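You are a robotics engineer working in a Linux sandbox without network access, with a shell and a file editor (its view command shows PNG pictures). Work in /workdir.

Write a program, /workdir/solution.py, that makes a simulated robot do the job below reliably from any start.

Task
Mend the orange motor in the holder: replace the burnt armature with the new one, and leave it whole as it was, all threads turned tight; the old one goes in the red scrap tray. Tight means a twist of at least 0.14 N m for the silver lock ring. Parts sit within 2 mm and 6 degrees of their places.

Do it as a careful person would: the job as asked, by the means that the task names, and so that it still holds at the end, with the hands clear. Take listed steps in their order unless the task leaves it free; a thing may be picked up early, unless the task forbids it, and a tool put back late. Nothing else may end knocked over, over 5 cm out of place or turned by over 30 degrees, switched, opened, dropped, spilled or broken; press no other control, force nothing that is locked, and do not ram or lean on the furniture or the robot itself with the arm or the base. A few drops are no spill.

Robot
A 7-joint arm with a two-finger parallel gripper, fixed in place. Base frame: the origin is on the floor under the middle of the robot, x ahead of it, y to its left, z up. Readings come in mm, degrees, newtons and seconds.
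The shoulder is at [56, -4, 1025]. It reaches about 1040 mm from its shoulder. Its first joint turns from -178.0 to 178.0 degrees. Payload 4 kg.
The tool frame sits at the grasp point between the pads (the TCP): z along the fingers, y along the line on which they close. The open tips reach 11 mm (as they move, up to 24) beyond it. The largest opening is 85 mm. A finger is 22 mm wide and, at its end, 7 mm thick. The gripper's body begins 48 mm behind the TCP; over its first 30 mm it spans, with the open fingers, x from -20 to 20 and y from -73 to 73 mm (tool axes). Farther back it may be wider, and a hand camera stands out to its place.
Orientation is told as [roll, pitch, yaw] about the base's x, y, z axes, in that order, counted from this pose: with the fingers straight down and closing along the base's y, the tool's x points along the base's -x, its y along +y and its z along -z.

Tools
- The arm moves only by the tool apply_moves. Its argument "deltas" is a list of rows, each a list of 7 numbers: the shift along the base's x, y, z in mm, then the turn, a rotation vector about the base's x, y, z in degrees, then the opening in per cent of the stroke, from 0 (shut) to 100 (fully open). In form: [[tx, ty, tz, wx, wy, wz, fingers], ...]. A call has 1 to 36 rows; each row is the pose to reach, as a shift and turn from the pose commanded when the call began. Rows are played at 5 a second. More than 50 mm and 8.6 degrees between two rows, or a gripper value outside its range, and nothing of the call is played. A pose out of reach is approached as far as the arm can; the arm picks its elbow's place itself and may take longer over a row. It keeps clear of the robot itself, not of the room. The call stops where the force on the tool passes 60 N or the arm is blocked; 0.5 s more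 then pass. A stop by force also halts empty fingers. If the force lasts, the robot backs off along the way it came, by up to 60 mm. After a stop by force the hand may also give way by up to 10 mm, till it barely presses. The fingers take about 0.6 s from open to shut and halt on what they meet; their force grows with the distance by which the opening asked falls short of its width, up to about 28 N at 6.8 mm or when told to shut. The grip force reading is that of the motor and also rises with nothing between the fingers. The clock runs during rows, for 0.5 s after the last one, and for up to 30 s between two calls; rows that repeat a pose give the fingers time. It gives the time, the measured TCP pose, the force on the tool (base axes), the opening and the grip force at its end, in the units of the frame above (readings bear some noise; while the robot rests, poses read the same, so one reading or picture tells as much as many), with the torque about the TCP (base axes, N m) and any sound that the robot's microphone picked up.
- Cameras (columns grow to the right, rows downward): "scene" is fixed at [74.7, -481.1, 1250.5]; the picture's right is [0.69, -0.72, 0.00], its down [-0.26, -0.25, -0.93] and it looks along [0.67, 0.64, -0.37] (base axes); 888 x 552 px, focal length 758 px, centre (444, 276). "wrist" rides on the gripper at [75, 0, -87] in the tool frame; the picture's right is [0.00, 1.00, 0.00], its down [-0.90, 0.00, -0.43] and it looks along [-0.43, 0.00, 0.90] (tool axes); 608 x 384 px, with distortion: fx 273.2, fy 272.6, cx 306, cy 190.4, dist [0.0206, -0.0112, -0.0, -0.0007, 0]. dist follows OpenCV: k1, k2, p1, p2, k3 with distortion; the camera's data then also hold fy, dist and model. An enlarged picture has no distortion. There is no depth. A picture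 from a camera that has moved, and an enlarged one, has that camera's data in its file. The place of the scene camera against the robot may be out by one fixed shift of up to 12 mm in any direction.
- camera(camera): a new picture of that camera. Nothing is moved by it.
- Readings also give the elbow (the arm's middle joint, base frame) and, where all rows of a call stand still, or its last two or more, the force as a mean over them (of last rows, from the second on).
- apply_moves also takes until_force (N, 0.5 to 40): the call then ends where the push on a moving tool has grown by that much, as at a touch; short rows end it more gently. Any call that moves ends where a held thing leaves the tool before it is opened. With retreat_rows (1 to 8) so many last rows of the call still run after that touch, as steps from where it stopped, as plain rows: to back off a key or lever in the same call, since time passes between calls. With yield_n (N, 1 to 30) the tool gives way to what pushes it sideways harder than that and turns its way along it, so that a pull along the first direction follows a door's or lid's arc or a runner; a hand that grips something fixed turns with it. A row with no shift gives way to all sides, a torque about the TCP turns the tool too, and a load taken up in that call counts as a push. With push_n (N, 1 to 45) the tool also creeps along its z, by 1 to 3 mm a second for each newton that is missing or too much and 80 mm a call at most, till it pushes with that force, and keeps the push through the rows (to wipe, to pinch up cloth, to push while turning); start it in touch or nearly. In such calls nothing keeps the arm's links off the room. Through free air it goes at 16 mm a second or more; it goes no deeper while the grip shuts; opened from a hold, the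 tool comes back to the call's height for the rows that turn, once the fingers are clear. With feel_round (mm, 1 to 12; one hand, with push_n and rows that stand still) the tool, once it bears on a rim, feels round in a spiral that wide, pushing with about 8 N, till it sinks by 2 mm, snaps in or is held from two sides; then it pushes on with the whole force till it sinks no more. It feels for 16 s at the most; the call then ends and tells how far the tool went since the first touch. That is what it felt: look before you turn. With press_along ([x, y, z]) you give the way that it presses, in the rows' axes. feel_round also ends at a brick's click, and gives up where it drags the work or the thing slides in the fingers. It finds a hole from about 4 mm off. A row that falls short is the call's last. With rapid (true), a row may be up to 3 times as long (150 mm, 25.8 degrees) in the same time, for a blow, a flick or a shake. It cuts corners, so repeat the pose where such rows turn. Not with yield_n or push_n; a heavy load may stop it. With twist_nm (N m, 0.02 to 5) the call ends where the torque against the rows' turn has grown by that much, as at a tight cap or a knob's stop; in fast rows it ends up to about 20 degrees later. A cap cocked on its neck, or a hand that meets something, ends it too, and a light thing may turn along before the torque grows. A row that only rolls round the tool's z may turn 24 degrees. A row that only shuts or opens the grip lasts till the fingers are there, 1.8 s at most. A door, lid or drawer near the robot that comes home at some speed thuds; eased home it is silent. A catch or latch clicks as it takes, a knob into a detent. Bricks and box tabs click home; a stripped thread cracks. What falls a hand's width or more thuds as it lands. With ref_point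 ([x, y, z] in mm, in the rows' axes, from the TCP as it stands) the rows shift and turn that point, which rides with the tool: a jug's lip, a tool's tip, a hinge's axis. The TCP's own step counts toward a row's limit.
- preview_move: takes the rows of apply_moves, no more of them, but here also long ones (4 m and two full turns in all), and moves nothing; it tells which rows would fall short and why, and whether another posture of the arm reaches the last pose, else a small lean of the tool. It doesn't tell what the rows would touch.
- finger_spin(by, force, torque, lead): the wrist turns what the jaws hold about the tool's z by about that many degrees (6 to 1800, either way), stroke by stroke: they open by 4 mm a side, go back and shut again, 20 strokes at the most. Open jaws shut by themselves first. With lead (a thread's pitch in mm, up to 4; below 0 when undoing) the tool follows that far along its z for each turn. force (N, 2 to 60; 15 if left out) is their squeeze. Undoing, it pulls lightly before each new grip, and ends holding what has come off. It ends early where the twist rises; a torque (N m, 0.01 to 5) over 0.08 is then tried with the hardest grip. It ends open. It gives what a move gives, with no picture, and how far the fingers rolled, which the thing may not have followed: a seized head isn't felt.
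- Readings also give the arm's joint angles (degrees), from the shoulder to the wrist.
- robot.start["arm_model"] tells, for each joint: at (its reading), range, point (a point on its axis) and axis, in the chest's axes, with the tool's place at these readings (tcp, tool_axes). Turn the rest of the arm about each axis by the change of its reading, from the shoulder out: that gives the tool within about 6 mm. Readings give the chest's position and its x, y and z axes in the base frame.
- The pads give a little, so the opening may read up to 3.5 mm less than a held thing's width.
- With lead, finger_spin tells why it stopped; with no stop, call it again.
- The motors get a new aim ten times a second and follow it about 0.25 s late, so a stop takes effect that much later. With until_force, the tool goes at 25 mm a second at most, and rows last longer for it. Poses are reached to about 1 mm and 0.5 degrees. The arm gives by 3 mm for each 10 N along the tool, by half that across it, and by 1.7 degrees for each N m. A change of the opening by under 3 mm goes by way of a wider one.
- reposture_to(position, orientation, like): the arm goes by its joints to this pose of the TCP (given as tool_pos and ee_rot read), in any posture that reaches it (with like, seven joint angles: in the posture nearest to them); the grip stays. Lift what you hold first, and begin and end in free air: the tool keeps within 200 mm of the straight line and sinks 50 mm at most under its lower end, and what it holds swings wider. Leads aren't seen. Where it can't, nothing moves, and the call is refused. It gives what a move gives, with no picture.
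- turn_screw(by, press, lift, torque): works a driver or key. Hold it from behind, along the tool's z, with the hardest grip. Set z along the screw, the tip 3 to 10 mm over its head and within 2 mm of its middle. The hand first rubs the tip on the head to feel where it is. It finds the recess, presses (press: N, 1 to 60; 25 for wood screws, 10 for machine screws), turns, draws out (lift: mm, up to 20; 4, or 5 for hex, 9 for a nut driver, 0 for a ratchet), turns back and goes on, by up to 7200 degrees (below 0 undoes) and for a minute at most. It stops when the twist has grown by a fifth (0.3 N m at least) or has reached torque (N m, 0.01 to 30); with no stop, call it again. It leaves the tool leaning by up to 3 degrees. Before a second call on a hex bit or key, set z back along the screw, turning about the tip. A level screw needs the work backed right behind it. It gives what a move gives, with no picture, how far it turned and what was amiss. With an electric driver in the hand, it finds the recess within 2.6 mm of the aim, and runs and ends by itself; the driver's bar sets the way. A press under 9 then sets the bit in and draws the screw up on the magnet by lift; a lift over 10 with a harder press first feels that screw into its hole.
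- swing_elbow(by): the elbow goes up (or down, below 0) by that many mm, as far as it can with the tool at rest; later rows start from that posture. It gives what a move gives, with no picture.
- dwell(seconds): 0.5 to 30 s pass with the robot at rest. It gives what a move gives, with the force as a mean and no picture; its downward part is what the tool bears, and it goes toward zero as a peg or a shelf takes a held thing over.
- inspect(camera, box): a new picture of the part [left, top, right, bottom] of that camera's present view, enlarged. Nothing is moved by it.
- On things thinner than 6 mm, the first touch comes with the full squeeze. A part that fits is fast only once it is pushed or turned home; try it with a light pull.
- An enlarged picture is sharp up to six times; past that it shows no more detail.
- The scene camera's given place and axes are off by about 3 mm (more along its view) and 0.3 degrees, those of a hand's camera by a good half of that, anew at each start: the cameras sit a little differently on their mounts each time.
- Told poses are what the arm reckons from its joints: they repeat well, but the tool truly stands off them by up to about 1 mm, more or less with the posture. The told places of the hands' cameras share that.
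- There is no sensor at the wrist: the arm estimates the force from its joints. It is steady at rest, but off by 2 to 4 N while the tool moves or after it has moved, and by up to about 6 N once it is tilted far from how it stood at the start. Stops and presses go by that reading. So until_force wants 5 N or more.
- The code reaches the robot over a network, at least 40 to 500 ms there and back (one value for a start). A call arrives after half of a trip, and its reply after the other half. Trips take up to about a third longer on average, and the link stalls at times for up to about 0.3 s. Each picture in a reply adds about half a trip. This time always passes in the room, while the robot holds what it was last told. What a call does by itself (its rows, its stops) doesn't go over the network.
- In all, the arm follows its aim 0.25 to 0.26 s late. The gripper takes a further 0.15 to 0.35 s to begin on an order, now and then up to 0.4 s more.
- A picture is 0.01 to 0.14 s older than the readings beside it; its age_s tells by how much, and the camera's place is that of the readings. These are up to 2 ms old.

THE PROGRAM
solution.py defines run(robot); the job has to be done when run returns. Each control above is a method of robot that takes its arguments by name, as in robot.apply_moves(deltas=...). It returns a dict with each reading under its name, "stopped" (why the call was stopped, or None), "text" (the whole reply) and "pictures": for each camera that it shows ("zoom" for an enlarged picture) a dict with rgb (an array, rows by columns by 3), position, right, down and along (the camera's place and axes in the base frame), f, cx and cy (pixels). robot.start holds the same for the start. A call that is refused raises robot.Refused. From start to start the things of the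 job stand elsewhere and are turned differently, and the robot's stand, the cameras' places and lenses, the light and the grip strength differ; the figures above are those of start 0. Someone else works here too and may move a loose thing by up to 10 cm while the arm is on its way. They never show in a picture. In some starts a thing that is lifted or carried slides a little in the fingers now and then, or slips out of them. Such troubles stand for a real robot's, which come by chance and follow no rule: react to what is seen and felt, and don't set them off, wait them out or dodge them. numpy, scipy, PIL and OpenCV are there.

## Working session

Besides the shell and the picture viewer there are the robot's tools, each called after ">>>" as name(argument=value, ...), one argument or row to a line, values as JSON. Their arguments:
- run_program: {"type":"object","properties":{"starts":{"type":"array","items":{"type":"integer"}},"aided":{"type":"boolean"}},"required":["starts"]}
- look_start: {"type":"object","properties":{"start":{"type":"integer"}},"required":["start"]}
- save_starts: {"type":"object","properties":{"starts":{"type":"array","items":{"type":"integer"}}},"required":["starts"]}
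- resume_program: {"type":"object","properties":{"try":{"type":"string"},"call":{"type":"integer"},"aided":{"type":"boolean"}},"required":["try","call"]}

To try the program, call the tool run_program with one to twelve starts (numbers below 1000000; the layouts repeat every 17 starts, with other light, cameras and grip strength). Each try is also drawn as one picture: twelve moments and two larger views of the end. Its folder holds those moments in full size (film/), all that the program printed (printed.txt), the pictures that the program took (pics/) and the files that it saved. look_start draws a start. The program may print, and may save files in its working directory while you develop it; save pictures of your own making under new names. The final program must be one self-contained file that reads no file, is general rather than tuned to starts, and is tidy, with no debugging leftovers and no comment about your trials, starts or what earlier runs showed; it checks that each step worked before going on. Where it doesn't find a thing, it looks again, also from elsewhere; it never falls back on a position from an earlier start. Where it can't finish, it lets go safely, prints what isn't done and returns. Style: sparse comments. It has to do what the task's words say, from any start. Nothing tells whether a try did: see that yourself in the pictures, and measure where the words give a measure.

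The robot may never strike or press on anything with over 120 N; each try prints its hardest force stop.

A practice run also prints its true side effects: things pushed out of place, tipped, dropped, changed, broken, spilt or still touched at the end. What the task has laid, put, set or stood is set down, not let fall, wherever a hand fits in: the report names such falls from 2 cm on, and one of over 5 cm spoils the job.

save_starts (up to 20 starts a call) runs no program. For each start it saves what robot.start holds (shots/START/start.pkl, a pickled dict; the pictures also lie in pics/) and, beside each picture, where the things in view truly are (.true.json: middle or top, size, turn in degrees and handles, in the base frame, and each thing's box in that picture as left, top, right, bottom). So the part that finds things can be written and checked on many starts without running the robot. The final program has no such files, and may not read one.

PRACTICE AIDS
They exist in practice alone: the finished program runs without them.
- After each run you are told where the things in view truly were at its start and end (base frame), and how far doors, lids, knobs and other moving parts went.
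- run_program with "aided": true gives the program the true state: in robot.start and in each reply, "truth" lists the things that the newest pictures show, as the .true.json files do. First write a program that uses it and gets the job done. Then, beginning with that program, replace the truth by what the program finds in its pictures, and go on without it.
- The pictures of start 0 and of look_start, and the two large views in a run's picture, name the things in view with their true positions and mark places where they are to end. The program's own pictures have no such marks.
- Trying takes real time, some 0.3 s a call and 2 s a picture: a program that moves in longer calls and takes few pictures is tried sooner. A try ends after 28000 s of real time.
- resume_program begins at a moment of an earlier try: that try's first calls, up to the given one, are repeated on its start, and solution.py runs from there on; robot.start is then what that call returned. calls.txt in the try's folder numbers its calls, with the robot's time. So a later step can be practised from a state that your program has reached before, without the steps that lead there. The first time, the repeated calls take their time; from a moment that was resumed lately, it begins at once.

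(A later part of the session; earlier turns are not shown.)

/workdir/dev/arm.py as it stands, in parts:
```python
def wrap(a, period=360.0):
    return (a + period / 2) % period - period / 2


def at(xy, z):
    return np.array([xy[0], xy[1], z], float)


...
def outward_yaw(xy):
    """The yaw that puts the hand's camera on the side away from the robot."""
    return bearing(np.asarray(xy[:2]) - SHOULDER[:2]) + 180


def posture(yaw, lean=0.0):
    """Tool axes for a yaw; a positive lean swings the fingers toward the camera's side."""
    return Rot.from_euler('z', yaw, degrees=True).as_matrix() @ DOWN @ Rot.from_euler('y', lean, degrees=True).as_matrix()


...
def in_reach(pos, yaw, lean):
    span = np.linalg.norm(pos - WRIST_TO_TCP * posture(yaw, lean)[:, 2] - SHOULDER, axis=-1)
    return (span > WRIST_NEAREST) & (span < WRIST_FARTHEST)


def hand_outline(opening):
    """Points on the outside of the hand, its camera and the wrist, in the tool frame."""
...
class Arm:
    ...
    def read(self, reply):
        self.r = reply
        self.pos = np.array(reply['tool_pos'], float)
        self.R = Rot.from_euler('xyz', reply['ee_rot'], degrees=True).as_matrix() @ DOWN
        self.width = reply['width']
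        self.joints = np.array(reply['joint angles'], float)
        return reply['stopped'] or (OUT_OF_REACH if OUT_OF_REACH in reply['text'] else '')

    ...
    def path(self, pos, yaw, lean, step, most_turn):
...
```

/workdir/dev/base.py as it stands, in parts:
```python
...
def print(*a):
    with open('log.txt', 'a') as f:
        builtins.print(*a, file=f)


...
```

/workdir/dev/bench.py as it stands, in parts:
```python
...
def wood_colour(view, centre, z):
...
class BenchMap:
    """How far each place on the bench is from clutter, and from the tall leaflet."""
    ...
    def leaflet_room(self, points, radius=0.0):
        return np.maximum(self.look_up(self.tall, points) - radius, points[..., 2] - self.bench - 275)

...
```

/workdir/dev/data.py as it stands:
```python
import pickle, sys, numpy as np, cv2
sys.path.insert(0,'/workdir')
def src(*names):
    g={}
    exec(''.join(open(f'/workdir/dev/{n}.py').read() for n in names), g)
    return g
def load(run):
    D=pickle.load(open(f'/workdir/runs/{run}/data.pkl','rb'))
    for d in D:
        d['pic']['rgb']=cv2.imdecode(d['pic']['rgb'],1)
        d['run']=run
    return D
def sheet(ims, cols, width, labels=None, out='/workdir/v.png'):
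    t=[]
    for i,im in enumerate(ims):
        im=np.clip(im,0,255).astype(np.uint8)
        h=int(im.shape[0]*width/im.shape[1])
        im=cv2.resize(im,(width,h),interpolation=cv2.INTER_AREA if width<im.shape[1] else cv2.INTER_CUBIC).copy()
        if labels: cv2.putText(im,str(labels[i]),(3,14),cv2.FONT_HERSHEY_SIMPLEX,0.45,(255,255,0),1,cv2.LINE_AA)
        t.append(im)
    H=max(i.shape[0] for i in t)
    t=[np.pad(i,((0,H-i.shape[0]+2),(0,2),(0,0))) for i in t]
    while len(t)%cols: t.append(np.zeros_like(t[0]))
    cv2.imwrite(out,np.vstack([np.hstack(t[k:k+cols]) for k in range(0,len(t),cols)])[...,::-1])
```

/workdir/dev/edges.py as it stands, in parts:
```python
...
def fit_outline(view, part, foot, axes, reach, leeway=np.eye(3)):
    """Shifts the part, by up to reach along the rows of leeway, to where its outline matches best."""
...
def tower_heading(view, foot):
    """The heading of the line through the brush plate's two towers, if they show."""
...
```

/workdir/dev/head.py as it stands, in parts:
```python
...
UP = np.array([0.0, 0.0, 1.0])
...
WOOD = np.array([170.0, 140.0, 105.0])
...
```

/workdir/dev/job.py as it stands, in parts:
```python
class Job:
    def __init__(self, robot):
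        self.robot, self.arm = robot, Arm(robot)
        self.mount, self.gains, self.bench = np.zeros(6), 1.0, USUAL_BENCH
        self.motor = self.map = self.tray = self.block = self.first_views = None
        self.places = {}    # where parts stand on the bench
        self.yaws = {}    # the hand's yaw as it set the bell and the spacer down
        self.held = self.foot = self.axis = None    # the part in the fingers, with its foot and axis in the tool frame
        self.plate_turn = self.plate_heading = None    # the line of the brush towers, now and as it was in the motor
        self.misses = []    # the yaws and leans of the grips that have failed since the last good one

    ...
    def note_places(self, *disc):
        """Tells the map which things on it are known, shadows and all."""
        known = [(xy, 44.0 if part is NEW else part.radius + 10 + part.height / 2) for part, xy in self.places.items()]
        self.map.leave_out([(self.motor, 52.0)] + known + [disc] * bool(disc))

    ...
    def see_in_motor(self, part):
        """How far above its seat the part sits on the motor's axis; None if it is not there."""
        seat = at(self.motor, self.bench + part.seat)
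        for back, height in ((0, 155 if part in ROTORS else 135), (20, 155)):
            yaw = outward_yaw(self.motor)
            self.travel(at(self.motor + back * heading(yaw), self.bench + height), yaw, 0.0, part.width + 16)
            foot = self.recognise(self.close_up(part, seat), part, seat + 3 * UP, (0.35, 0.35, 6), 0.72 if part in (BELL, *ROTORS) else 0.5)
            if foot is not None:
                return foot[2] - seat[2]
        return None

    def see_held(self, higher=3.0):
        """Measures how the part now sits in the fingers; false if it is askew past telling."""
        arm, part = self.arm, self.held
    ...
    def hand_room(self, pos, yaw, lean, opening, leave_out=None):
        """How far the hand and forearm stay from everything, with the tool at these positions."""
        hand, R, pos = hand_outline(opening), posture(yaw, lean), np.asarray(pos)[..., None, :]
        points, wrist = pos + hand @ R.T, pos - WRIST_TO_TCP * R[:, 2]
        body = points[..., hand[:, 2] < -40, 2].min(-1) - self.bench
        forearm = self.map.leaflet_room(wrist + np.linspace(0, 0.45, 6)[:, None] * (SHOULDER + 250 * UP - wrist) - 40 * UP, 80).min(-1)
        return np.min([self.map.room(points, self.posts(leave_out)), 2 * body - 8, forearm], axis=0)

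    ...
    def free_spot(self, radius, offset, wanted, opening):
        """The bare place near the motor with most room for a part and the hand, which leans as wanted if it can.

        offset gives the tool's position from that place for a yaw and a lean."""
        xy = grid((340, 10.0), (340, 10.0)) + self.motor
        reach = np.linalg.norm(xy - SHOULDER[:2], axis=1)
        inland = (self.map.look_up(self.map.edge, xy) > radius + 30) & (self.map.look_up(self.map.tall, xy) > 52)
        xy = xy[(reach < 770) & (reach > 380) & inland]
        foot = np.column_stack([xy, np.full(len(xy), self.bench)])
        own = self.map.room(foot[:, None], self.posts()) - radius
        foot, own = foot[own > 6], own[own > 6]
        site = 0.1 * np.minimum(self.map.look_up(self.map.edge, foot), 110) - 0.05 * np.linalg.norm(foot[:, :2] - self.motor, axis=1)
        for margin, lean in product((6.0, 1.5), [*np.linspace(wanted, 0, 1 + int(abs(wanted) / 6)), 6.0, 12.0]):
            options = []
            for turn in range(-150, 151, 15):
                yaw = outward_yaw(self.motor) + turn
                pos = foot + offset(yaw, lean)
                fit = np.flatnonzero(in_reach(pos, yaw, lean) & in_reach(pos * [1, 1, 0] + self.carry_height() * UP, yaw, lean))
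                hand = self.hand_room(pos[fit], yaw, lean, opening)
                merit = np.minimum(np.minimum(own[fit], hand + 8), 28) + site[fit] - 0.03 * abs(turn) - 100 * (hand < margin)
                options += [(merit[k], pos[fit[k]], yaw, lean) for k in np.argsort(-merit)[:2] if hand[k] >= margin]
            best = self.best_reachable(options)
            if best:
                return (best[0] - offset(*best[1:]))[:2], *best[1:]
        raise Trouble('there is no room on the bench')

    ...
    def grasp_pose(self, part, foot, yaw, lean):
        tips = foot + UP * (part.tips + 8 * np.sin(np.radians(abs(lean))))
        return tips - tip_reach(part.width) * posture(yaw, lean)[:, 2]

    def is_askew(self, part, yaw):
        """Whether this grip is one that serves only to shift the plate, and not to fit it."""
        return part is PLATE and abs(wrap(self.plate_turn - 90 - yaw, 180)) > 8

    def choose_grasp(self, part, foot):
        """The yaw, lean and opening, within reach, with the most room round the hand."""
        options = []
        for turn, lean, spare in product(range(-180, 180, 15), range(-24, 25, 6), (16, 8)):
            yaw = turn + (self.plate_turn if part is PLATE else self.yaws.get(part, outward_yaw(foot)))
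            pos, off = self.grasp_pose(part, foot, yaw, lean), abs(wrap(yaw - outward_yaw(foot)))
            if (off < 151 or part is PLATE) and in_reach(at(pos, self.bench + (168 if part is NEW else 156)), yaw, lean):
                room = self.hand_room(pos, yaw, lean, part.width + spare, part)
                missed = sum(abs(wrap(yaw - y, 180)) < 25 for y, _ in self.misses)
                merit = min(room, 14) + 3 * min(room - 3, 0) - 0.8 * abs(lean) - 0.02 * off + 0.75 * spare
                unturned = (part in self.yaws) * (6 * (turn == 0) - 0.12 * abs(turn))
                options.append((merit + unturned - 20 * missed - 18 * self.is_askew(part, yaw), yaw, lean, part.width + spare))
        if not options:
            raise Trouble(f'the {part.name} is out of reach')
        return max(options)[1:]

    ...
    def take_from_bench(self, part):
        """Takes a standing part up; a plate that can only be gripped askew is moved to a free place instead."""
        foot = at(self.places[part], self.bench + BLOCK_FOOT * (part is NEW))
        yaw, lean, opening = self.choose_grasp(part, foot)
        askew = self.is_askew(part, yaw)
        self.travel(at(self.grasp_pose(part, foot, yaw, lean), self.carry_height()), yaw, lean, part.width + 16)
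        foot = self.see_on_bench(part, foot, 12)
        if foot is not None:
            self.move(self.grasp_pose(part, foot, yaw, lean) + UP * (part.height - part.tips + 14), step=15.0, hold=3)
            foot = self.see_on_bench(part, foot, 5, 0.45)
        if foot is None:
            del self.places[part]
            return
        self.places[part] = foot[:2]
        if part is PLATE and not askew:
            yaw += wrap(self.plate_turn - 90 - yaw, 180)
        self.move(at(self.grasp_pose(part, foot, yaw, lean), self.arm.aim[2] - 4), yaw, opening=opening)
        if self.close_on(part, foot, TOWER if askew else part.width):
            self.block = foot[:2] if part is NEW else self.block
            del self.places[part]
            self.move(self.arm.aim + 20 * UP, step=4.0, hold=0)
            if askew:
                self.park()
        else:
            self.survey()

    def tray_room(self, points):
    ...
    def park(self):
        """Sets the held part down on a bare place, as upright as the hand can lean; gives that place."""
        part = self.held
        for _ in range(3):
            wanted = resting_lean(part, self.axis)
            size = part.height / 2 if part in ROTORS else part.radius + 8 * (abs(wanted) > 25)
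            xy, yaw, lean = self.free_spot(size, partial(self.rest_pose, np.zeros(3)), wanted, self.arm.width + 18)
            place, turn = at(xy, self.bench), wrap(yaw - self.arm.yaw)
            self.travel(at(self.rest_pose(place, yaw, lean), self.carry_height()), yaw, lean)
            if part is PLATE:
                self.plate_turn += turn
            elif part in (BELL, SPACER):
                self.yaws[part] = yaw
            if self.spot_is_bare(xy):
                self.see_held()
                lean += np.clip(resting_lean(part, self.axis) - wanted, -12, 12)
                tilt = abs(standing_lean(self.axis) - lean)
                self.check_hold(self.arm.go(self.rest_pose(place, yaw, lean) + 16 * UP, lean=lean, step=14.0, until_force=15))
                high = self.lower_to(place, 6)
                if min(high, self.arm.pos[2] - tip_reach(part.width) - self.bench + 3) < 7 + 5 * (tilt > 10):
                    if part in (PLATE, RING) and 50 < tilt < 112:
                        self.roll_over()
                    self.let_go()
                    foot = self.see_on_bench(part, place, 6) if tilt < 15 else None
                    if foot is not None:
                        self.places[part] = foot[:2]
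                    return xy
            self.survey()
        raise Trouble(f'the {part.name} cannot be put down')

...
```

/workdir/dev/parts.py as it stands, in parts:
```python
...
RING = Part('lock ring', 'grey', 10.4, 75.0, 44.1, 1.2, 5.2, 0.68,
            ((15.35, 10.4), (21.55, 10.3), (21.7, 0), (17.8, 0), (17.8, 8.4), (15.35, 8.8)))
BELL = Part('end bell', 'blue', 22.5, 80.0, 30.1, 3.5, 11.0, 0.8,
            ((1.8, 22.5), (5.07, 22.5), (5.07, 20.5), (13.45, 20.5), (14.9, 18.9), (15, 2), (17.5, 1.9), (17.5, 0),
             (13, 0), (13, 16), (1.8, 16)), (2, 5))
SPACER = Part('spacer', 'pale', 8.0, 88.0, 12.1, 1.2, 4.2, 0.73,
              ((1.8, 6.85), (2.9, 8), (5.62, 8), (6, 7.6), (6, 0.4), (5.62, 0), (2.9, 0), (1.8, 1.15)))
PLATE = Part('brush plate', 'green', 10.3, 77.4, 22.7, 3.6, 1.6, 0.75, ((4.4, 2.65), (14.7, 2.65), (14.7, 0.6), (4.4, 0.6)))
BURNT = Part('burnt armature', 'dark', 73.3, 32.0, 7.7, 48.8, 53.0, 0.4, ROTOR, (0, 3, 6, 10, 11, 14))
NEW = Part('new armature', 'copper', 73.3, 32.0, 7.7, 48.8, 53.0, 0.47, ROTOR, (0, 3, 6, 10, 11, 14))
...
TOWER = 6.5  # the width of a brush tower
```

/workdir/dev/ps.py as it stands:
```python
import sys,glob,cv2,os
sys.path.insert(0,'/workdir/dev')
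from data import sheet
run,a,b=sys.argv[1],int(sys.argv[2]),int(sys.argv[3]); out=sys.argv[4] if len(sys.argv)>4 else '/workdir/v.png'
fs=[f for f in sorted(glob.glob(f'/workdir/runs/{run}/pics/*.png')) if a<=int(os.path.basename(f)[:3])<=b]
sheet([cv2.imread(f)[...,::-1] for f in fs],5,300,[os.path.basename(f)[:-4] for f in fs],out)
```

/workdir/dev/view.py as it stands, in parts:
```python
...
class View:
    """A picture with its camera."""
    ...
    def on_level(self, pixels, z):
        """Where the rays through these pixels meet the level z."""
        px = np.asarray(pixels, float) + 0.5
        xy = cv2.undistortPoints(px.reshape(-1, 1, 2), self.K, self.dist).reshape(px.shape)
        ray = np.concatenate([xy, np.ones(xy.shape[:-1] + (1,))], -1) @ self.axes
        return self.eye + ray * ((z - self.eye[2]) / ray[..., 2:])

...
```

>>> run_program(
  starts=[300,301,302,303,304,305,306,307,308,309,310,311],
)

```text
start 300: the program ran to its end; ended at 675 s after 276 calls; force stops 0; side effects: none; picture: runs/050_start300/film.png
truly, at the start (base frame, mm): new armature middle [731.0, -75.0, 802.0], turned -83.0 degrees; blue end bell middle [680.0, 5.0, 851.0], turned -90.0 degrees; silver lock ring middle [680.0, 5.0, 840.0], turned -90.0 degrees; red scrap tray top [660.0, -230.0, 764.0], turned -93.0 degrees
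truly, at the end (base frame, mm): new armature middle [680.0, 5.0, 829.0], turned -76.0 degrees; blue end bell middle [680.0, 5.0, 851.0], turned -90.0 degrees; silver lock ring middle [680.0, 5.0, 840.0], turned 5.0 degrees; burnt armature middle [660.0, -221.0, 775.0], turned 177.0 degrees; red scrap tray top [660.0, -230.0, 764.0], turned -93.0 degrees; beech block middle [731.0, -75.0, 770.0], turned -75.0 degrees; red scrap tray middle [660.0, -230.0, 772.0], turned -93.0 degrees; insulating tape middle [845.0, -90.0, 769.0], turned 90.0 degrees
truly, parts that move: flat parts box lid turns from 0 (shut) to 170 (open) degrees: -0 at the start, -0 to -0 on the way, -0 at the end

start 301: the program ran to its end; ended at 685 s after 273 calls; force stops 0; side effects: none; picture: runs/050_start301/film.png
truly, at the start (base frame, mm): new armature middle [571.0, -64.0, 802.0], turned -123.0 degrees; blue end bell middle [630.0, 5.0, 851.0], turned -90.0 degrees; silver lock ring middle [630.0, 5.0, 840.0], turned -90.0 degrees; red scrap tray top [610.0, -230.0, 764.0], turned -93.0 degrees
truly, at the end (base frame, mm): new armature middle [630.0, 5.0, 829.0], turned -115.0 degrees; blue end bell middle [630.0, 5.0, 851.0], turned -89.0 degrees; silver lock ring middle [630.0, 5.0, 840.0], turned -108.0 degrees; burnt armature middle [609.0, -226.0, 775.0], turned 177.0 degrees; red scrap tray top [610.0, -231.0, 764.0], turned -93.0 degrees; beech block middle [571.0, -64.0, 770.0], turned -115.0 degrees; red scrap tray middle [610.0, -231.0, 772.0], turned -93.0 degrees; insulating tape middle [795.0, -90.0, 769.0], turned 90.0 degrees; motor leaflet middle [633.0, 366.0, 893.0], turned -91.0 degrees
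truly, parts that move: flat parts box lid turns from 0 (shut) to 170 (open) degrees: -0 at the start, -0 to -0 on the way, -0 at the end

start 302: the program ran to its end; ended at 708 s after 279 calls; force stops 0; side effects: none; picture: runs/050_start302/film.png
truly, at the start (base frame, mm): new armature middle [571.0, 348.0, 802.0], turned -76.0 degrees; blue end bell middle [548.0, 484.0, 851.0], turned -45.0 degrees; silver lock ring middle [548.0, 484.0, 840.0], turned -45.0 degrees; red scrap tray top [700.0, 304.0, 764.0], turned -48.0 degrees
truly, at the end (base frame, mm): new armature middle [548.0, 484.0, 829.0], turned -65.0 degrees; blue end bell middle [548.0, 484.0, 851.0], turned -44.0 degrees; silver lock ring middle [548.0, 484.0, 840.0], turned -67.0 degrees; burnt armature middle [694.0, 315.0, 775.0], turned -139.0 degrees; red scrap tray top [701.0, 304.0, 764.0], turned -48.0 degrees; beech block middle [571.0, 348.0, 770.0], turned -68.0 degrees; red scrap tray middle [701.0, 304.0, 772.0], turned -48.0 degrees; motor leaflet middle [308.0, 718.0, 893.0], turned -46.0 degrees; insulating tape middle [732.0, 534.0, 769.0], turned 135.0 degrees
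truly, parts that move: flat parts box lid turns from 0 (shut) to 170 (open) degrees: -0 at the start, -0 to -0 on the way, -0 at the end

start 303: the program ran to its end; ended at 656 s after 275 calls; force stops 0; side effects: none; picture: runs/050_start303/film.png
truly, at the start (base frame, mm): new armature middle [663.0, -37.0, 802.0], turned -69.0 degrees; blue end bell middle [580.0, 5.0, 851.0], turned -90.0 degrees; silver lock ring middle [580.0, 5.0, 840.0], turned -90.0 degrees; red scrap tray top [560.0, -230.0, 764.0], turned -93.0 degrees; motor leaflet middle [583.0, 374.0, 893.0], turned -93.0 degrees; parts tray middle [755.0, 320.0, 770.0], turned 88.0 degrees
truly, at the end (base frame, mm): new armature middle [580.0, 5.0, 829.0], turned -66.0 degrees; blue end bell middle [580.0, 5.0, 851.0], turned -91.0 degrees; silver lock ring middle [580.0, 5.0, 840.0], turned -127.0 degrees; burnt armature middle [561.0, -217.0, 775.0], turned 177.0 degrees; red scrap tray top [560.0, -230.0, 764.0], turned -93.0 degrees; beech block middle [663.0, -37.0, 770.0], turned -61.0 degrees; red scrap tray middle [560.0, -230.0, 772.0], turned -93.0 degrees; insulating tape middle [745.0, -90.0, 769.0], turned 90.0 degrees; motor leaflet middle [583.0, 374.0, 893.0], turned -93.0 degrees
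truly, parts that move: flat parts box lid turns from 0 (shut) to 170 (open) degrees: -0 at the start, -0 to -0 on the way, -0 at the end

start 304: the program ran to its end; ended at 643 s after 318 calls; force stops 0; side effects: none; picture: runs/050_start304/film.png
truly, at the start (base frame, mm): new armature middle [778.0, 32.0, 802.0], turned -87.0 degrees; blue end bell middle [730.0, 105.0, 851.0], turned -90.0 degrees; silver lock ring middle [730.0, 105.0, 840.0], turned -90.0 degrees; red scrap tray top [710.0, -130.0, 764.0], turned -93.0 degrees
truly, at the end (base frame, mm): new armature middle [730.0, 105.0, 829.0], turned -81.0 degrees; green brush plate middle [750.0, 196.0, 765.0], turned -140.0 degrees; cream shaft spacer middle [640.0, 75.0, 764.0], turned -122.0 degrees; blue end bell middle [690.0, 16.0, 771.0], turned -75.0 degrees; silver lock ring middle [650.0, 185.0, 765.0], turned 1.0 degrees; burnt armature middle [710.0, -123.0, 775.0], turned 177.0 degrees; red scrap tray top [710.0, -131.0, 764.0], turned -93.0 degrees; beech block middle [778.0, 32.0, 770.0], turned -79.0 degrees; insulating tape middle [895.0, 10.0, 769.0], turned 90.0 degrees; servo extension lead middle [1009.0, 223.0, 761.0]; motor leaflet middle [740.0, 493.0, 893.0], turned -89.0 degrees; corner zip bag middle [995.0, 285.0, 761.0], turned 90.0 degrees; parts tray middle [905.0, 420.0, 770.0], turned 88.0 degrees; silver can motor middle [1047.0, 180.0, 767.0], turned -10.0 degrees; purple speed controller middle [1056.0, 134.0, 765.0], turned 62.0 degrees; fan bag middle [1043.0, 85.0, 762.0], turned 90.0 degrees
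truly, parts that move: flat parts box lid turns from 0 (shut) to 170 (open) degrees: -0 at the start, -0 to -0 on the way, -0 at the end
Stopped: the brush plate cannot be fitted. Not done: fit the brush plate, fit the spacer, fit the end bell, fit the lock ring, tighten the lock ring.

start 305: the program ran to its end; ended at 667 s after 275 calls; force stops 0; side effects: none; picture: runs/050_start305/film.png
truly, at the start (base frame, mm): new armature middle [564.0, -52.0, 802.0], turned -86.0 degrees; blue end bell middle [630.0, 5.0, 851.0], turned -90.0 degrees; silver lock ring middle [630.0, 5.0, 840.0], turned -90.0 degrees; red scrap tray top [610.0, -230.0, 764.0], turned -93.0 degrees; red scrap tray middle [610.0, -230.0, 772.0], turned -93.0 degrees; beech block middle [564.0, -52.0, 770.0], turned -78.0 degrees
truly, at the end (base frame, mm): new armature middle [630.0, 5.0, 829.0], turned -78.0 degrees; blue end bell middle [630.0, 5.0, 851.0], turned -90.0 degrees; silver lock ring middle [630.0, 5.0, 840.0], turned -117.0 degrees; burnt armature middle [610.0, -230.0, 775.0], turned -5.0 degrees; red scrap tray top [610.0, -229.0, 764.0], turned -93.0 degrees; beech block middle [563.0, -52.0, 770.0], turned -78.0 degrees; motor leaflet middle [622.0, 295.0, 893.0], turned -90.0 degrees; red scrap tray middle [610.0, -229.0, 772.0], turned -93.0 degrees; insulating tape middle [795.0, -90.0, 769.0], turned 90.0 degrees
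truly, parts that move: flat parts box lid turns from 0 (shut) to 170 (open) degrees: -0 at the start, -0 to -0 on the way, -0 at the end

start 306: the program ran to its end; ended at 708 s after 277 calls; force stops 0; side effects: none; picture: runs/050_start306/film.png
truly, at the start (base frame, mm): new armature middle [665.0, 44.0, 802.0], turned -102.0 degrees; blue end bell middle [730.0, 105.0, 851.0], turned -90.0 degrees; silver lock ring middle [730.0, 105.0, 840.0], turned -90.0 degrees; red scrap tray top [710.0, -130.0, 764.0], turned -93.0 degrees; motor leaflet middle [741.0, 425.0, 893.0], turned -88.0 degrees
truly, at the end (base frame, mm): new armature middle [730.0, 105.0, 829.0], turned -97.0 degrees; blue end bell middle [730.0, 105.0, 851.0], turned -90.0 degrees; silver lock ring middle [730.0, 105.0, 840.0], turned -6.0 degrees; burnt armature middle [711.0, -123.0, 775.0], turned 178.0 degrees; red scrap tray top [710.0, -130.0, 764.0], turned -93.0 degrees; beech block middle [665.0, 44.0, 770.0], turned -94.0 degrees; red scrap tray middle [710.0, -130.0, 772.0], turned -93.0 degrees; insulating tape middle [895.0, 10.0, 769.0], turned 90.0 degrees; motor leaflet middle [741.0, 425.0, 893.0], turned -88.0 degrees
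truly, parts that move: flat parts box lid turns from 0 (shut) to 170 (open) degrees: -0 at the start, -0 to -0 on the way, -0 at the end

start 307: the program ran to its end; ended at 750 s after 279 calls; force stops 0; side effects: none; picture: runs/050_start307/film.png
truly, at the start (base frame, mm): new armature middle [647.0, -83.0, 802.0], turned -56.0 degrees; blue end bell middle [580.0, 5.0, 851.0], turned -90.0 degrees; silver lock ring middle [580.0, 5.0, 840.0], turned -90.0 degrees; red scrap tray top [560.0, -230.0, 764.0], turned -93.0 degrees; motor leaflet middle [586.0, 353.0, 893.0], turned -90.0 degrees
truly, at the end (base frame, mm): new armature middle [580.0, 5.0, 829.0], turned -47.0 degrees; blue end bell middle [580.0, 5.0, 851.0], turned -89.0 degrees; silver lock ring middle [580.0, 5.0, 840.0], turned -91.0 degrees; burnt armature middle [554.0, -220.0, 775.0], turned 175.0 degrees; red scrap tray top [560.0, -230.0, 764.0], turned -93.0 degrees; beech block middle [646.0, -83.0, 770.0], turned -48.0 degrees; red scrap tray middle [560.0, -230.0, 772.0], turned -93.0 degrees; insulating tape middle [745.0, -90.0, 769.0], turned 90.0 degrees; motor leaflet middle [586.0, 353.0, 893.0], turned -90.0 degrees
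truly, parts that move: flat parts box lid turns from 0 (shut) to 170 (open) degrees: -0 at the start, -0 to -0 on the way, -0 at the end

start 308: the program ran to its end; ended at 775 s after 287 calls; force stops 0; side effects: none; picture: runs/050_start308/film.png
truly, at the start (base frame, mm): new armature middle [605.0, 8.0, 802.0], turned -119.0 degrees; blue end bell middle [580.0, 105.0, 851.0], turned -90.0 degrees; silver lock ring middle [580.0, 105.0, 840.0], turned -90.0 degrees; red scrap tray top [560.0, -130.0, 764.0], turned -93.0 degrees; beech block middle [605.0, 8.0, 770.0], turned -111.0 degrees; red scrap tray middle [560.0, -130.0, 772.0], turned -93.0 degrees; motor leaflet middle [584.0, 442.0, 893.0], turned -89.0 degrees; insulating tape middle [745.0, 10.0, 769.0], turned 90.0 degrees
truly, at the end (base frame, mm): new armature middle [580.0, 105.0, 829.0], turned -109.0 degrees; blue end bell middle [580.0, 105.0, 851.0], turned -91.0 degrees; silver lock ring middle [580.0, 105.0, 840.0], turned -103.0 degrees; burnt armature middle [560.0, -123.0, 775.0], turned 177.0 degrees; red scrap tray top [560.0, -130.0, 764.0], turned -93.0 degrees; beech block middle [605.0, 8.0, 770.0], turned -111.0 degrees; red scrap tray middle [560.0, -130.0, 772.0], turned -93.0 degrees; insulating tape middle [745.0, 10.0, 769.0], turned 90.0 degrees; motor leaflet middle [584.0, 442.0, 893.0], turned -89.0 degrees
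truly, parts that move: flat parts box lid turns from 0 (shut) to 170 (open) degrees: -0 at the start, -0 to -0 on the way, -0 at the end

start 309: the program ran to its end; ended at 640 s after 273 calls; force stops 0; side effects: none; picture: runs/050_start309/film.png
truly, at the start (base frame, mm): new armature middle [554.0, -107.0, 802.0], turned -101.0 degrees; blue end bell middle [630.0, 5.0, 851.0], turned -90.0 degrees; silver lock ring middle [630.0, 5.0, 840.0], turned -90.0 degrees; red scrap tray top [610.0, -230.0, 764.0], turned -93.0 degrees; motor leaflet middle [621.0, 356.0, 893.0], turned -88.0 degrees; beech block middle [554.0, -107.0, 770.0], turned -93.0 degrees
truly, at the end (base frame, mm): new armature middle [630.0, 5.0, 829.0], turned -88.0 degrees; blue end bell middle [630.0, 5.0, 851.0], turned -90.0 degrees; silver lock ring middle [630.0, 5.0, 840.0], turned -114.0 degrees; burnt armature middle [607.0, -215.0, 775.0], turned 176.0 degrees; red scrap tray top [610.0, -231.0, 764.0], turned -93.0 degrees; beech block middle [554.0, -107.0, 770.0], turned -93.0 degrees; red scrap tray middle [610.0, -231.0, 772.0], turned -93.0 degrees; insulating tape middle [795.0, -90.0, 769.0], turned 90.0 degrees; motor leaflet middle [621.0, 356.0, 893.0], turned -88.0 degrees
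truly, parts that move: flat parts box lid turns from 0 (shut) to 170 (open) degrees: -0 at the start, -0 to -0 on the way, -0 at the end

start 310: the program ran to its end; ended at 663 s after 273 calls; force stops 0; side effects: none; picture: runs/050_start310/film.png
truly, at the start (base frame, mm): new armature middle [594.0, -496.0, 802.0], turned -116.0 degrees; blue end bell middle [520.0, -442.0, 851.0], turned -135.0 degrees; silver lock ring middle [520.0, -442.0, 840.0], turned -135.0 degrees; red scrap tray top [339.0, -594.0, 764.0], turned -138.0 degrees
truly, at the end (base frame, mm): new armature middle [519.0, -442.0, 829.0], turned -117.0 degrees; blue end bell middle [520.0, -442.0, 851.0], turned -134.0 degrees; silver lock ring middle [520.0, -442.0, 840.0], turned -154.0 degrees; burnt armature middle [346.0, -587.0, 775.0], turned 131.0 degrees; red scrap tray top [339.0, -594.0, 764.0], turned -138.0 degrees; beech block middle [594.0, -496.0, 770.0], turned -108.0 degrees; red scrap tray middle [339.0, -594.0, 772.0], turned -138.0 degrees; motor leaflet middle [752.0, -213.0, 893.0], turned -138.0 degrees; insulating tape middle [569.0, -626.0, 769.0], turned 45.0 degrees
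truly, parts that move: flat parts box lid turns from 0 (shut) to 170 (open) degrees: -0 at the start, -0 to -0 on the way, -0 at the end

start 311: the program ran to its end; ended at 811 s after 288 calls; force stops 0; side effects: none; picture: runs/050_start311/film.png
truly, at the start (base frame, mm): new armature middle [658.0, -46.0, 802.0], turned -81.0 degrees; blue end bell middle [580.0, 55.0, 851.0], turned -90.0 degrees; silver lock ring middle [580.0, 55.0, 840.0], turned -90.0 degrees; red scrap tray top [560.0, -180.0, 764.0], turned -93.0 degrees; red scrap tray middle [560.0, -180.0, 772.0], turned -93.0 degrees; beech block middle [658.0, -46.0, 770.0], turned -73.0 degrees
truly, at the end (base frame, mm): new armature middle [580.0, 55.0, 829.0], turned -71.0 degrees; blue end bell middle [580.0, 55.0, 851.0], turned -90.0 degrees; silver lock ring middle [580.0, 55.0, 840.0], turned 179.0 degrees; burnt armature middle [561.0, -172.0, 775.0], turned 178.0 degrees; red scrap tray top [560.0, -181.0, 764.0], turned -93.0 degrees; beech block middle [658.0, -46.0, 770.0], turned -73.0 degrees; red scrap tray middle [560.0, -181.0, 772.0], turned -93.0 degrees; motor leaflet middle [583.0, 373.0, 893.0], turned -86.0 degrees; insulating tape middle [745.0, -40.0, 769.0], turned 90.0 degrees
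truly, parts that move: flat parts box lid turns from 0 (shut) to 170 (open) degrees: -0 at the start, -0 to -0 on the way, -0 at the end
```

```bash
cd /workdir
ls runs/050_start304/pics | grep png | sed 's/.png//' | tr '\n' ' '; python3 dev/ps.py 050_start304 135 400 v1.png
```

```text
000_scene 000_wrist 005_wrist 007_wrist 010_wrist 012_wrist 014_zoom 017_zoom 021_zoom 023_zoom 028_zoom 032_zoom 035_zoom 040_wrist 048_zoom 085_wrist 086_zoom 092_zoom 097_zoom 106_wrist 107_zoom 113_zoom 117_zoom 126_wrist 127_zoom 133_zoom 137_zoom 146_wrist 147_zoom 153_zoom 156_wrist 158_wrist 160_zoom 169_wrist 179_wrist 181_wrist 183_zoom 185_zoom 193_zoom 201_zoom 203_zoom 205_zoom 214_wrist 215_zoom 220_zoom 224_zoom 226_zoom 234_wrist 235_zoom 241_zoom 244_zoom 246_zoom 254_wrist 255_zoom 261_zoom 264_zoom 266_zoom 275_wrist 276_zoom 281_zoom 284_zoom 286_zoom 291_wrist 293_wrist 295_zoom 297_zoom 298_zoom 300_zoom 302_zoom 310_wrist 311_zoom 317_zoom 320_zoom 322_zoom 330_wrist 331_zoom 337_zoom 340_zoom 342_zoom 350_wrist 351_zoom 357_zoom 
```

View /workdir/v1.png

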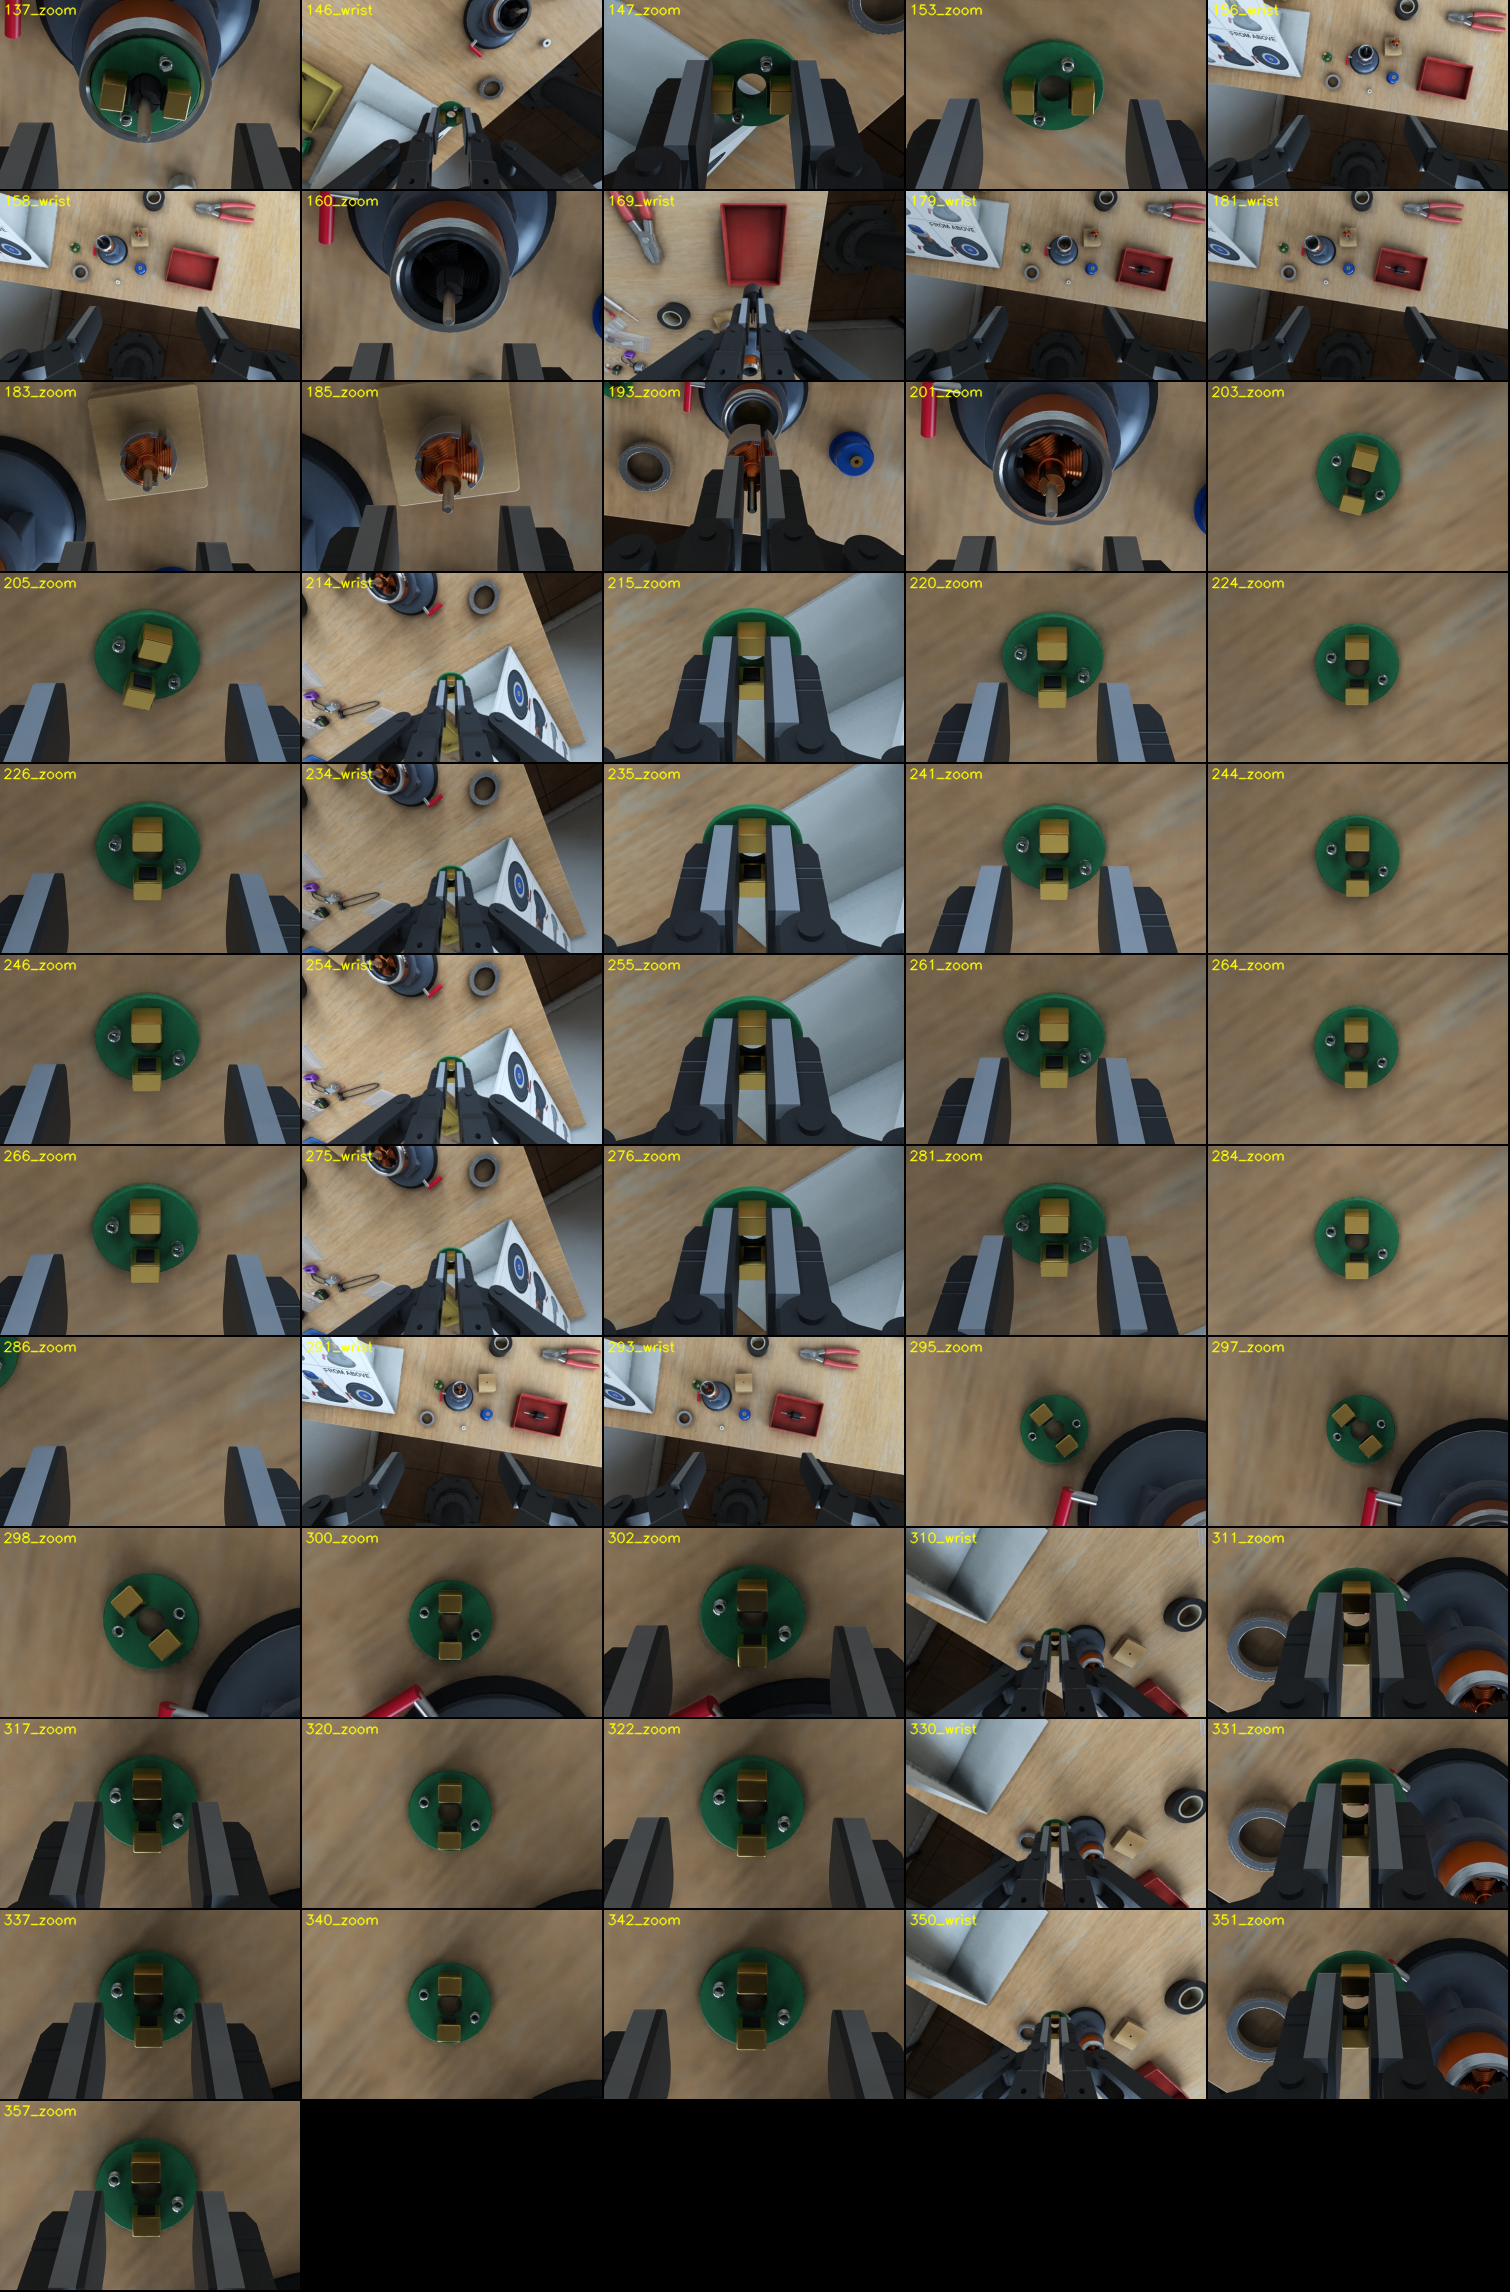

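```bash
cd /workdir && cat > dev/t_304.py <<'E'
import sys,json,numpy as np
sys.path.insert(0,'/workdir/dev')
from data import *
g=src('head','arm','view','fit','parts','edges','fallen','bench','calib','job'); globals().update(g)
def pic(n):
    b=f'/workdir/runs/050_start304/pics/{n}'; j=json.load(open(b+'.json')); j=dict(j.get('camera',j)) if isinstance(j.get('camera'),dict) else j
    j['rgb']=cv2.imread(b+'.png')[...,::-1]; j['position']=np.array(j['position'],float); return j
def job(a,b,places):
    j=Job.__new__(Job); j.motor,j.bench,j.block=np.array([730.,105]),760.,np.array([778.,32]); j.misses=[]; j.yaws={}; j.held=None
    gains=WOOD/wood_colour(View(pic(a)),j.motor,760.)
    j.map=BenchMap([View(pic(n),np.zeros(6),gains) for n in (b,a)],j.motor,760.); j.places=places; j.note_places(); return j
def camyaw(n):
    p=pic(n); r=np.array(p['right']); return wrap(np.degrees(np.arctan2(-r[0],r[1])))
if __name__=='__main__':
    print('yaws',{n:round(camyaw(n)) for n in ('153_zoom','203_zoom','220_zoom','224_zoom','300_zoom','317_zoom','320_zoom')})
    for n in ('153_zoom','220_zoom','317_zoom'):
        v=View(pic(n)); print(n, v.on_level(np.array([304.,170]),763).round(), np.round(pic(n)['along'],2))
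    places={RING:np.array([650.,185]),BELL:np.array([690.,16]),SPACER:np.array([640.,75])}
    for n,tag,(a,b) in (('153_zoom','first',('179_wrist','181_wrist')),('220_zoom','askew',('179_wrist','181_wrist')),('317_zoom','late',('291_wrist','293_wrist'))):
        v=View(pic(n)); foot,m=fit_outline(v,PLATE,at(v.on_level(np.array([304.,170]),763),760),np.eye(3),(8,8,0)); line=tower_heading(v,foot)
        j=job(a,b,{**places,PLATE:foot[:2]}); j.plate_turn=line
        print(tag,foot.round(),line,j.choose_grasp(PLATE,foot))
        for yaw in (line-90,line+90):
            print('  yaw',round(wrap(yaw-outward_yaw(foot))),[(l,round(float(j.hand_room(j.grasp_pose(PLATE,foot,yaw,l),yaw,l,38.7,PLATE))),
                round(float(j.map.leaflet_room(j.grasp_pose(PLATE,foot,yaw,l)+hand_outline(38.7)@posture(yaw,l).T).min()))) for l in range(-24,25,6) if in_reach(at(j.grasp_pose(PLATE,foot,yaw,l),916),yaw,l)])
E
python3 dev/t_304.py
```

```text
yaws {'153_zoom': 129, '203_zoom': 54, '220_zoom': 54, '224_zoom': 54, '300_zoom': -126, '317_zoom': -141, '320_zoom': -140}
153_zoom [721. 215. 763.] [-0.27  0.34 -0.9 ]
220_zoom [731. 214. 763.] [ 0.3   0.42 -0.85]
317_zoom [750. 196. 763.] [-0.26 -0.21 -0.94]
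first [720. 217. 760.] 39.0 (54.0, -6, 38.7)
  yaw 111 [(-24, -46, -46), (-18, -38, -38), (-12, -30, -30), (-6, -32, -32)]
  yaw -69 [(6, -4, -4), (12, -22, -22), (18, -38, -38), (24, -46, -46)]
askew [732. 215. 760.] 54.0 (54.0, -6, 38.7)
  yaw 126 [(-24, -32, -32), (-18, -24, -24), (-12, -14, -14), (-6, -11, -11)]
  yaw -54 [(6, -6, -6), (12, -14, -14), (18, -24, -24), (24, -32, -32)]
late [749. 197. 760.] 40.0 (-95.0, 12, 38.7)
  yaw 114 [(-24, -36, -36), (-18, -34, -34), (-12, -28, -28)]
  yaw -66 [(12, -4, -4), (18, -18, -18), (24, -36, -36)]
```

```bash
cd /workdir && cp dev/job.py dev/job_050.py && python3 - <<'E'
p='dev/job.py'; s=open(p).read()
def rep(a,b):
    global s
    assert s.count(a)==1,(a,s.count(a)); s=s.replace(a,b)
rep("""        self.yaws = {}    # the hand's yaw""","""        self.grips = {}    # the yaw, lean and opening that are known to suit a part where it stands
        self.yaws = {}    # the hand's yaw""")
rep("""                hand = self.hand_room(pos[fit], yaw, lean, opening)
""","""                hand = self.hand_room(pos[fit], yaw, lean, opening)
                if self.held is PLATE and self.arm.width < 2 * TOWER:
                    hand[hand >= margin] = np.minimum(hand[hand >= margin], self.square_room(foot[fit][hand >= margin], yaw))
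""")
rep('''    def choose_grasp(self, part, foot):
''','''    def square_room(self, foot, line):
        """The room for the best grip that is not askew, on a plate at these places with its towers on this line."""
        rooms = []
        for yaw, lean in product((line - 90, line + 90), (-6, 0, 6)):
            pos = self.grasp_pose(PLATE, foot, yaw, lean)
            reached = in_reach(pos * [1, 1, 0] + (self.bench + 165) * UP, yaw, lean)
            rooms.append(np.where(reached, self.hand_room(pos, yaw, lean, PLATE.width + 16), -np.inf))
        return np.max(rooms, axis=0)

    def choose_grasp(self, part, foot, askew_cost=18.0):
''')
rep('''                unturned = (part in self.yaws) * (6 * (turn == 0) - 0.12 * abs(turn))
                options.append((merit + unturned - 20 * missed - 18 * self.is_askew(part, yaw), yaw, lean, part.width + spare))
''','''                merit -= 20 * missed + askew_cost * self.is_askew(part, yaw) + 0.12 * abs(turn) * (part in self.yaws)
                options.append((merit, yaw, lean, part.width + spare))
''')
rep("""        yaw, lean, opening = self.choose_grasp(part, foot)
""","""        yaw, lean, opening = self.grips.pop(part, None) or self.choose_grasp(part, foot)
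""")
rep("""            if askew:
                self.park()
""","""            if askew:
                self.park()
                if part in self.places and part not in self.grips:
                    self.grips[part] = self.choose_grasp(part, at(self.places[part], self.bench), askew_cost=80.0)
""")
rep("""            place, turn = at(xy, self.bench), wrap(yaw - self.arm.yaw)
""","""            place, turn, grip = at(xy, self.bench), wrap(yaw - self.arm.yaw), (yaw, lean, part.width + 16)
""")
rep("""                    if foot is not None:
                        self.places[part] = foot[:2]
                    return xy
""","""                    if foot is not None:
                        self.places[part] = foot[:2]
                        if abs(lean) < 20 and not self.is_askew(part, yaw):
                            self.grips[part] = grip
                    return xy
""")
open(p,'w').write(s)
E
cat > dev/t_sq.py <<'E'
import sys,glob,time,types,numpy as np
sys.path.insert(0,'/workdir/dev')
from t_304 import *
P={p.name:p for p in (RING,BELL,SPACER,PLATE,NEW,BURNT)}
def test(j,tag):
    out=[]
    for l in (-6,0,12):
        j.held=PLATE; j.arm=types.SimpleNamespace(width=6.5,can_reach=lambda *a:True); j.misses=[]; j.yaws={}
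        R=posture(0,l); j.foot=R.T@(-j.grasp_pose(PLATE,np.zeros(3),0,l)); j.axis=R.T@UP
        t=time.process_time()
        try: xy,yaw,lean=j.free_spot(PLATE.radius,partial(j.rest_pose,np.zeros(3)),l,24.5)
        except Trouble: out.append('NO ROOM'); continue
        t=time.process_time()-t; j.plate_turn=yaw; j.held=None
        y,ln,o=j.choose_grasp(PLATE,at(xy,j.bench))
        out.append(f"{(xy-j.motor).round().astype(int).tolist()} l{lean:.0f} {'ASKEW' if j.is_askew(PLATE,y) else 'sq'} r{j.hand_room(j.grasp_pose(PLATE,at(xy,j.bench),y,ln),y,ln,o):.0f} {t:.1f}s")
    print(tag,' | '.join(out))
places={RING:np.array([650.,185]),BELL:np.array([690.,16]),SPACER:np.array([640.,75])}
test(job('179_wrist','181_wrist',places),'304a'); test(job('291_wrist','293_wrist',places),'304b')
for run in sorted(glob.glob('/workdir/runs/04[78]_start*')):
    D=load(run.split('/')[-1]); S=[d for d in D if 'survey' in d['where'] and 'see_in_tray' in d['where']][-2:]; d=S[-1]
    j=Job.__new__(Job); j.motor,j.bench=d['motor'],d['bench']; j.map=BenchMap([View(x['pic'],x['mount'],x['gains']) for x in S][::-1],j.motor,j.bench)
    j.places={P[k]:v for k,v in d['places'].items()}; j.note_places(); j.block=j.places.pop(NEW); j.places.pop(PLATE,None)
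    test(j,run[-3:])
E
python3 dev/t_sq.py
```

```text
304a [-90, 20] l-6 sq r12 0.3s | [-90, 20] l0 sq r12 0.3s | [-90, 20] l12 sq r12 0.4s
304b [-90, 20] l-6 sq r12 0.3s | [-90, 20] l0 sq r12 0.3s | [-90, 20] l12 sq r12 0.4s
220 [100, -150] l-6 sq r17 0.6s | [90, -140] l0 sq r20 0.6s | [90, -140] l12 sq r17 0.8s
221 [-40, -120] l-6 sq r2 0.6s | [-40, -120] l0 sq r2 0.5s | [-40, -120] l12 sq r2 1.1s
222 [-90, 50] l-6 sq r17 1.2s | [110, -160] l0 sq r19 1.4s | [-80, 50] l12 sq r17 1.2s
223 [110, -190] l-6 sq r19 1.3s | [110, -190] l0 sq r19 1.3s | [110, -190] l12 sq r19 1.2s
224 [90, -150] l-6 sq r19 0.9s | [90, -150] l0 sq r18 0.9s | [-90, -30] l12 sq r18 1.0s
225 [-40, 90] l-6 sq r18 0.6s | [-40, 90] l0 sq r18 0.6s | [-40, 80] l12 sq r14 0.9s
226 [110, -180] l-6 sq r20 1.0s | [110, -180] l0 sq r21 1.0s | [110, -180] l12 sq r21 1.0s
227 [-90, 50] l-6 sq r22 0.8s | [80, -130] l0 sq r20 0.8s | [80, -130] l12 sq r20 1.0s
228 [-90, -30] l-6 sq r20 0.4s | [-90, -40] l0 sq r21 0.4s | [-90, -30] l12 sq r17 0.8s
229 [90, -150] l-6 sq r19 0.6s | [100, -150] l0 sq r22 0.6s | [-90, 30] l12 sq r19 0.7s
230 [-80, -70] l-6 sq r20 1.2s | [-80, -60] l0 sq r22 1.1s | [-80, -60] l12 sq r18 1.3s
231 [10, 110] l-6 sq r18 1.5s | [10, 110] l0 sq r18 1.6s | [-100, 10] l12 sq r21 1.7s
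232 [-90, -30] l-6 sq r13 0.5s | [-90, -30] l0 sq r16 0.5s | [-90, -30] l12 sq r13 0.8s
233 [90, -150] l-6 sq r20 1.0s | [90, -150] l0 sq r21 1.0s | [-80, 60] l12 sq r18 1.1sTraceback (most recent call last):
  File "/workdir/dev/t_sq.py", line 22, in <module>
    j.places={P[k]:v for k,v in d['places'].items()}; j.note_places(); j.block=j.places.pop(NEW); j.places.pop(PLATE,None)
                                                                               ~~~~~~~~~~~~^^^^^
KeyError: Part(name='new armature', colour='copper', height=73.3, seat=32.0, width=7.7, tips=48.8, waist=53.0, clear=0.47, profile=((0, 73.3), (1.1, 73.3), (1.6, 72.8), (1.6, 56.4), (3.7, 56.4), (4.05, 47.4), (8.5, 44), (9.5, 40.2), (11.5, 40.2), (11.5, 20.4), (9, 20.4), (7, 15), (1.6, 14), (1.6, 0), (0, 0)), faint=(0, 3, 6, 10, 11, 14))
```

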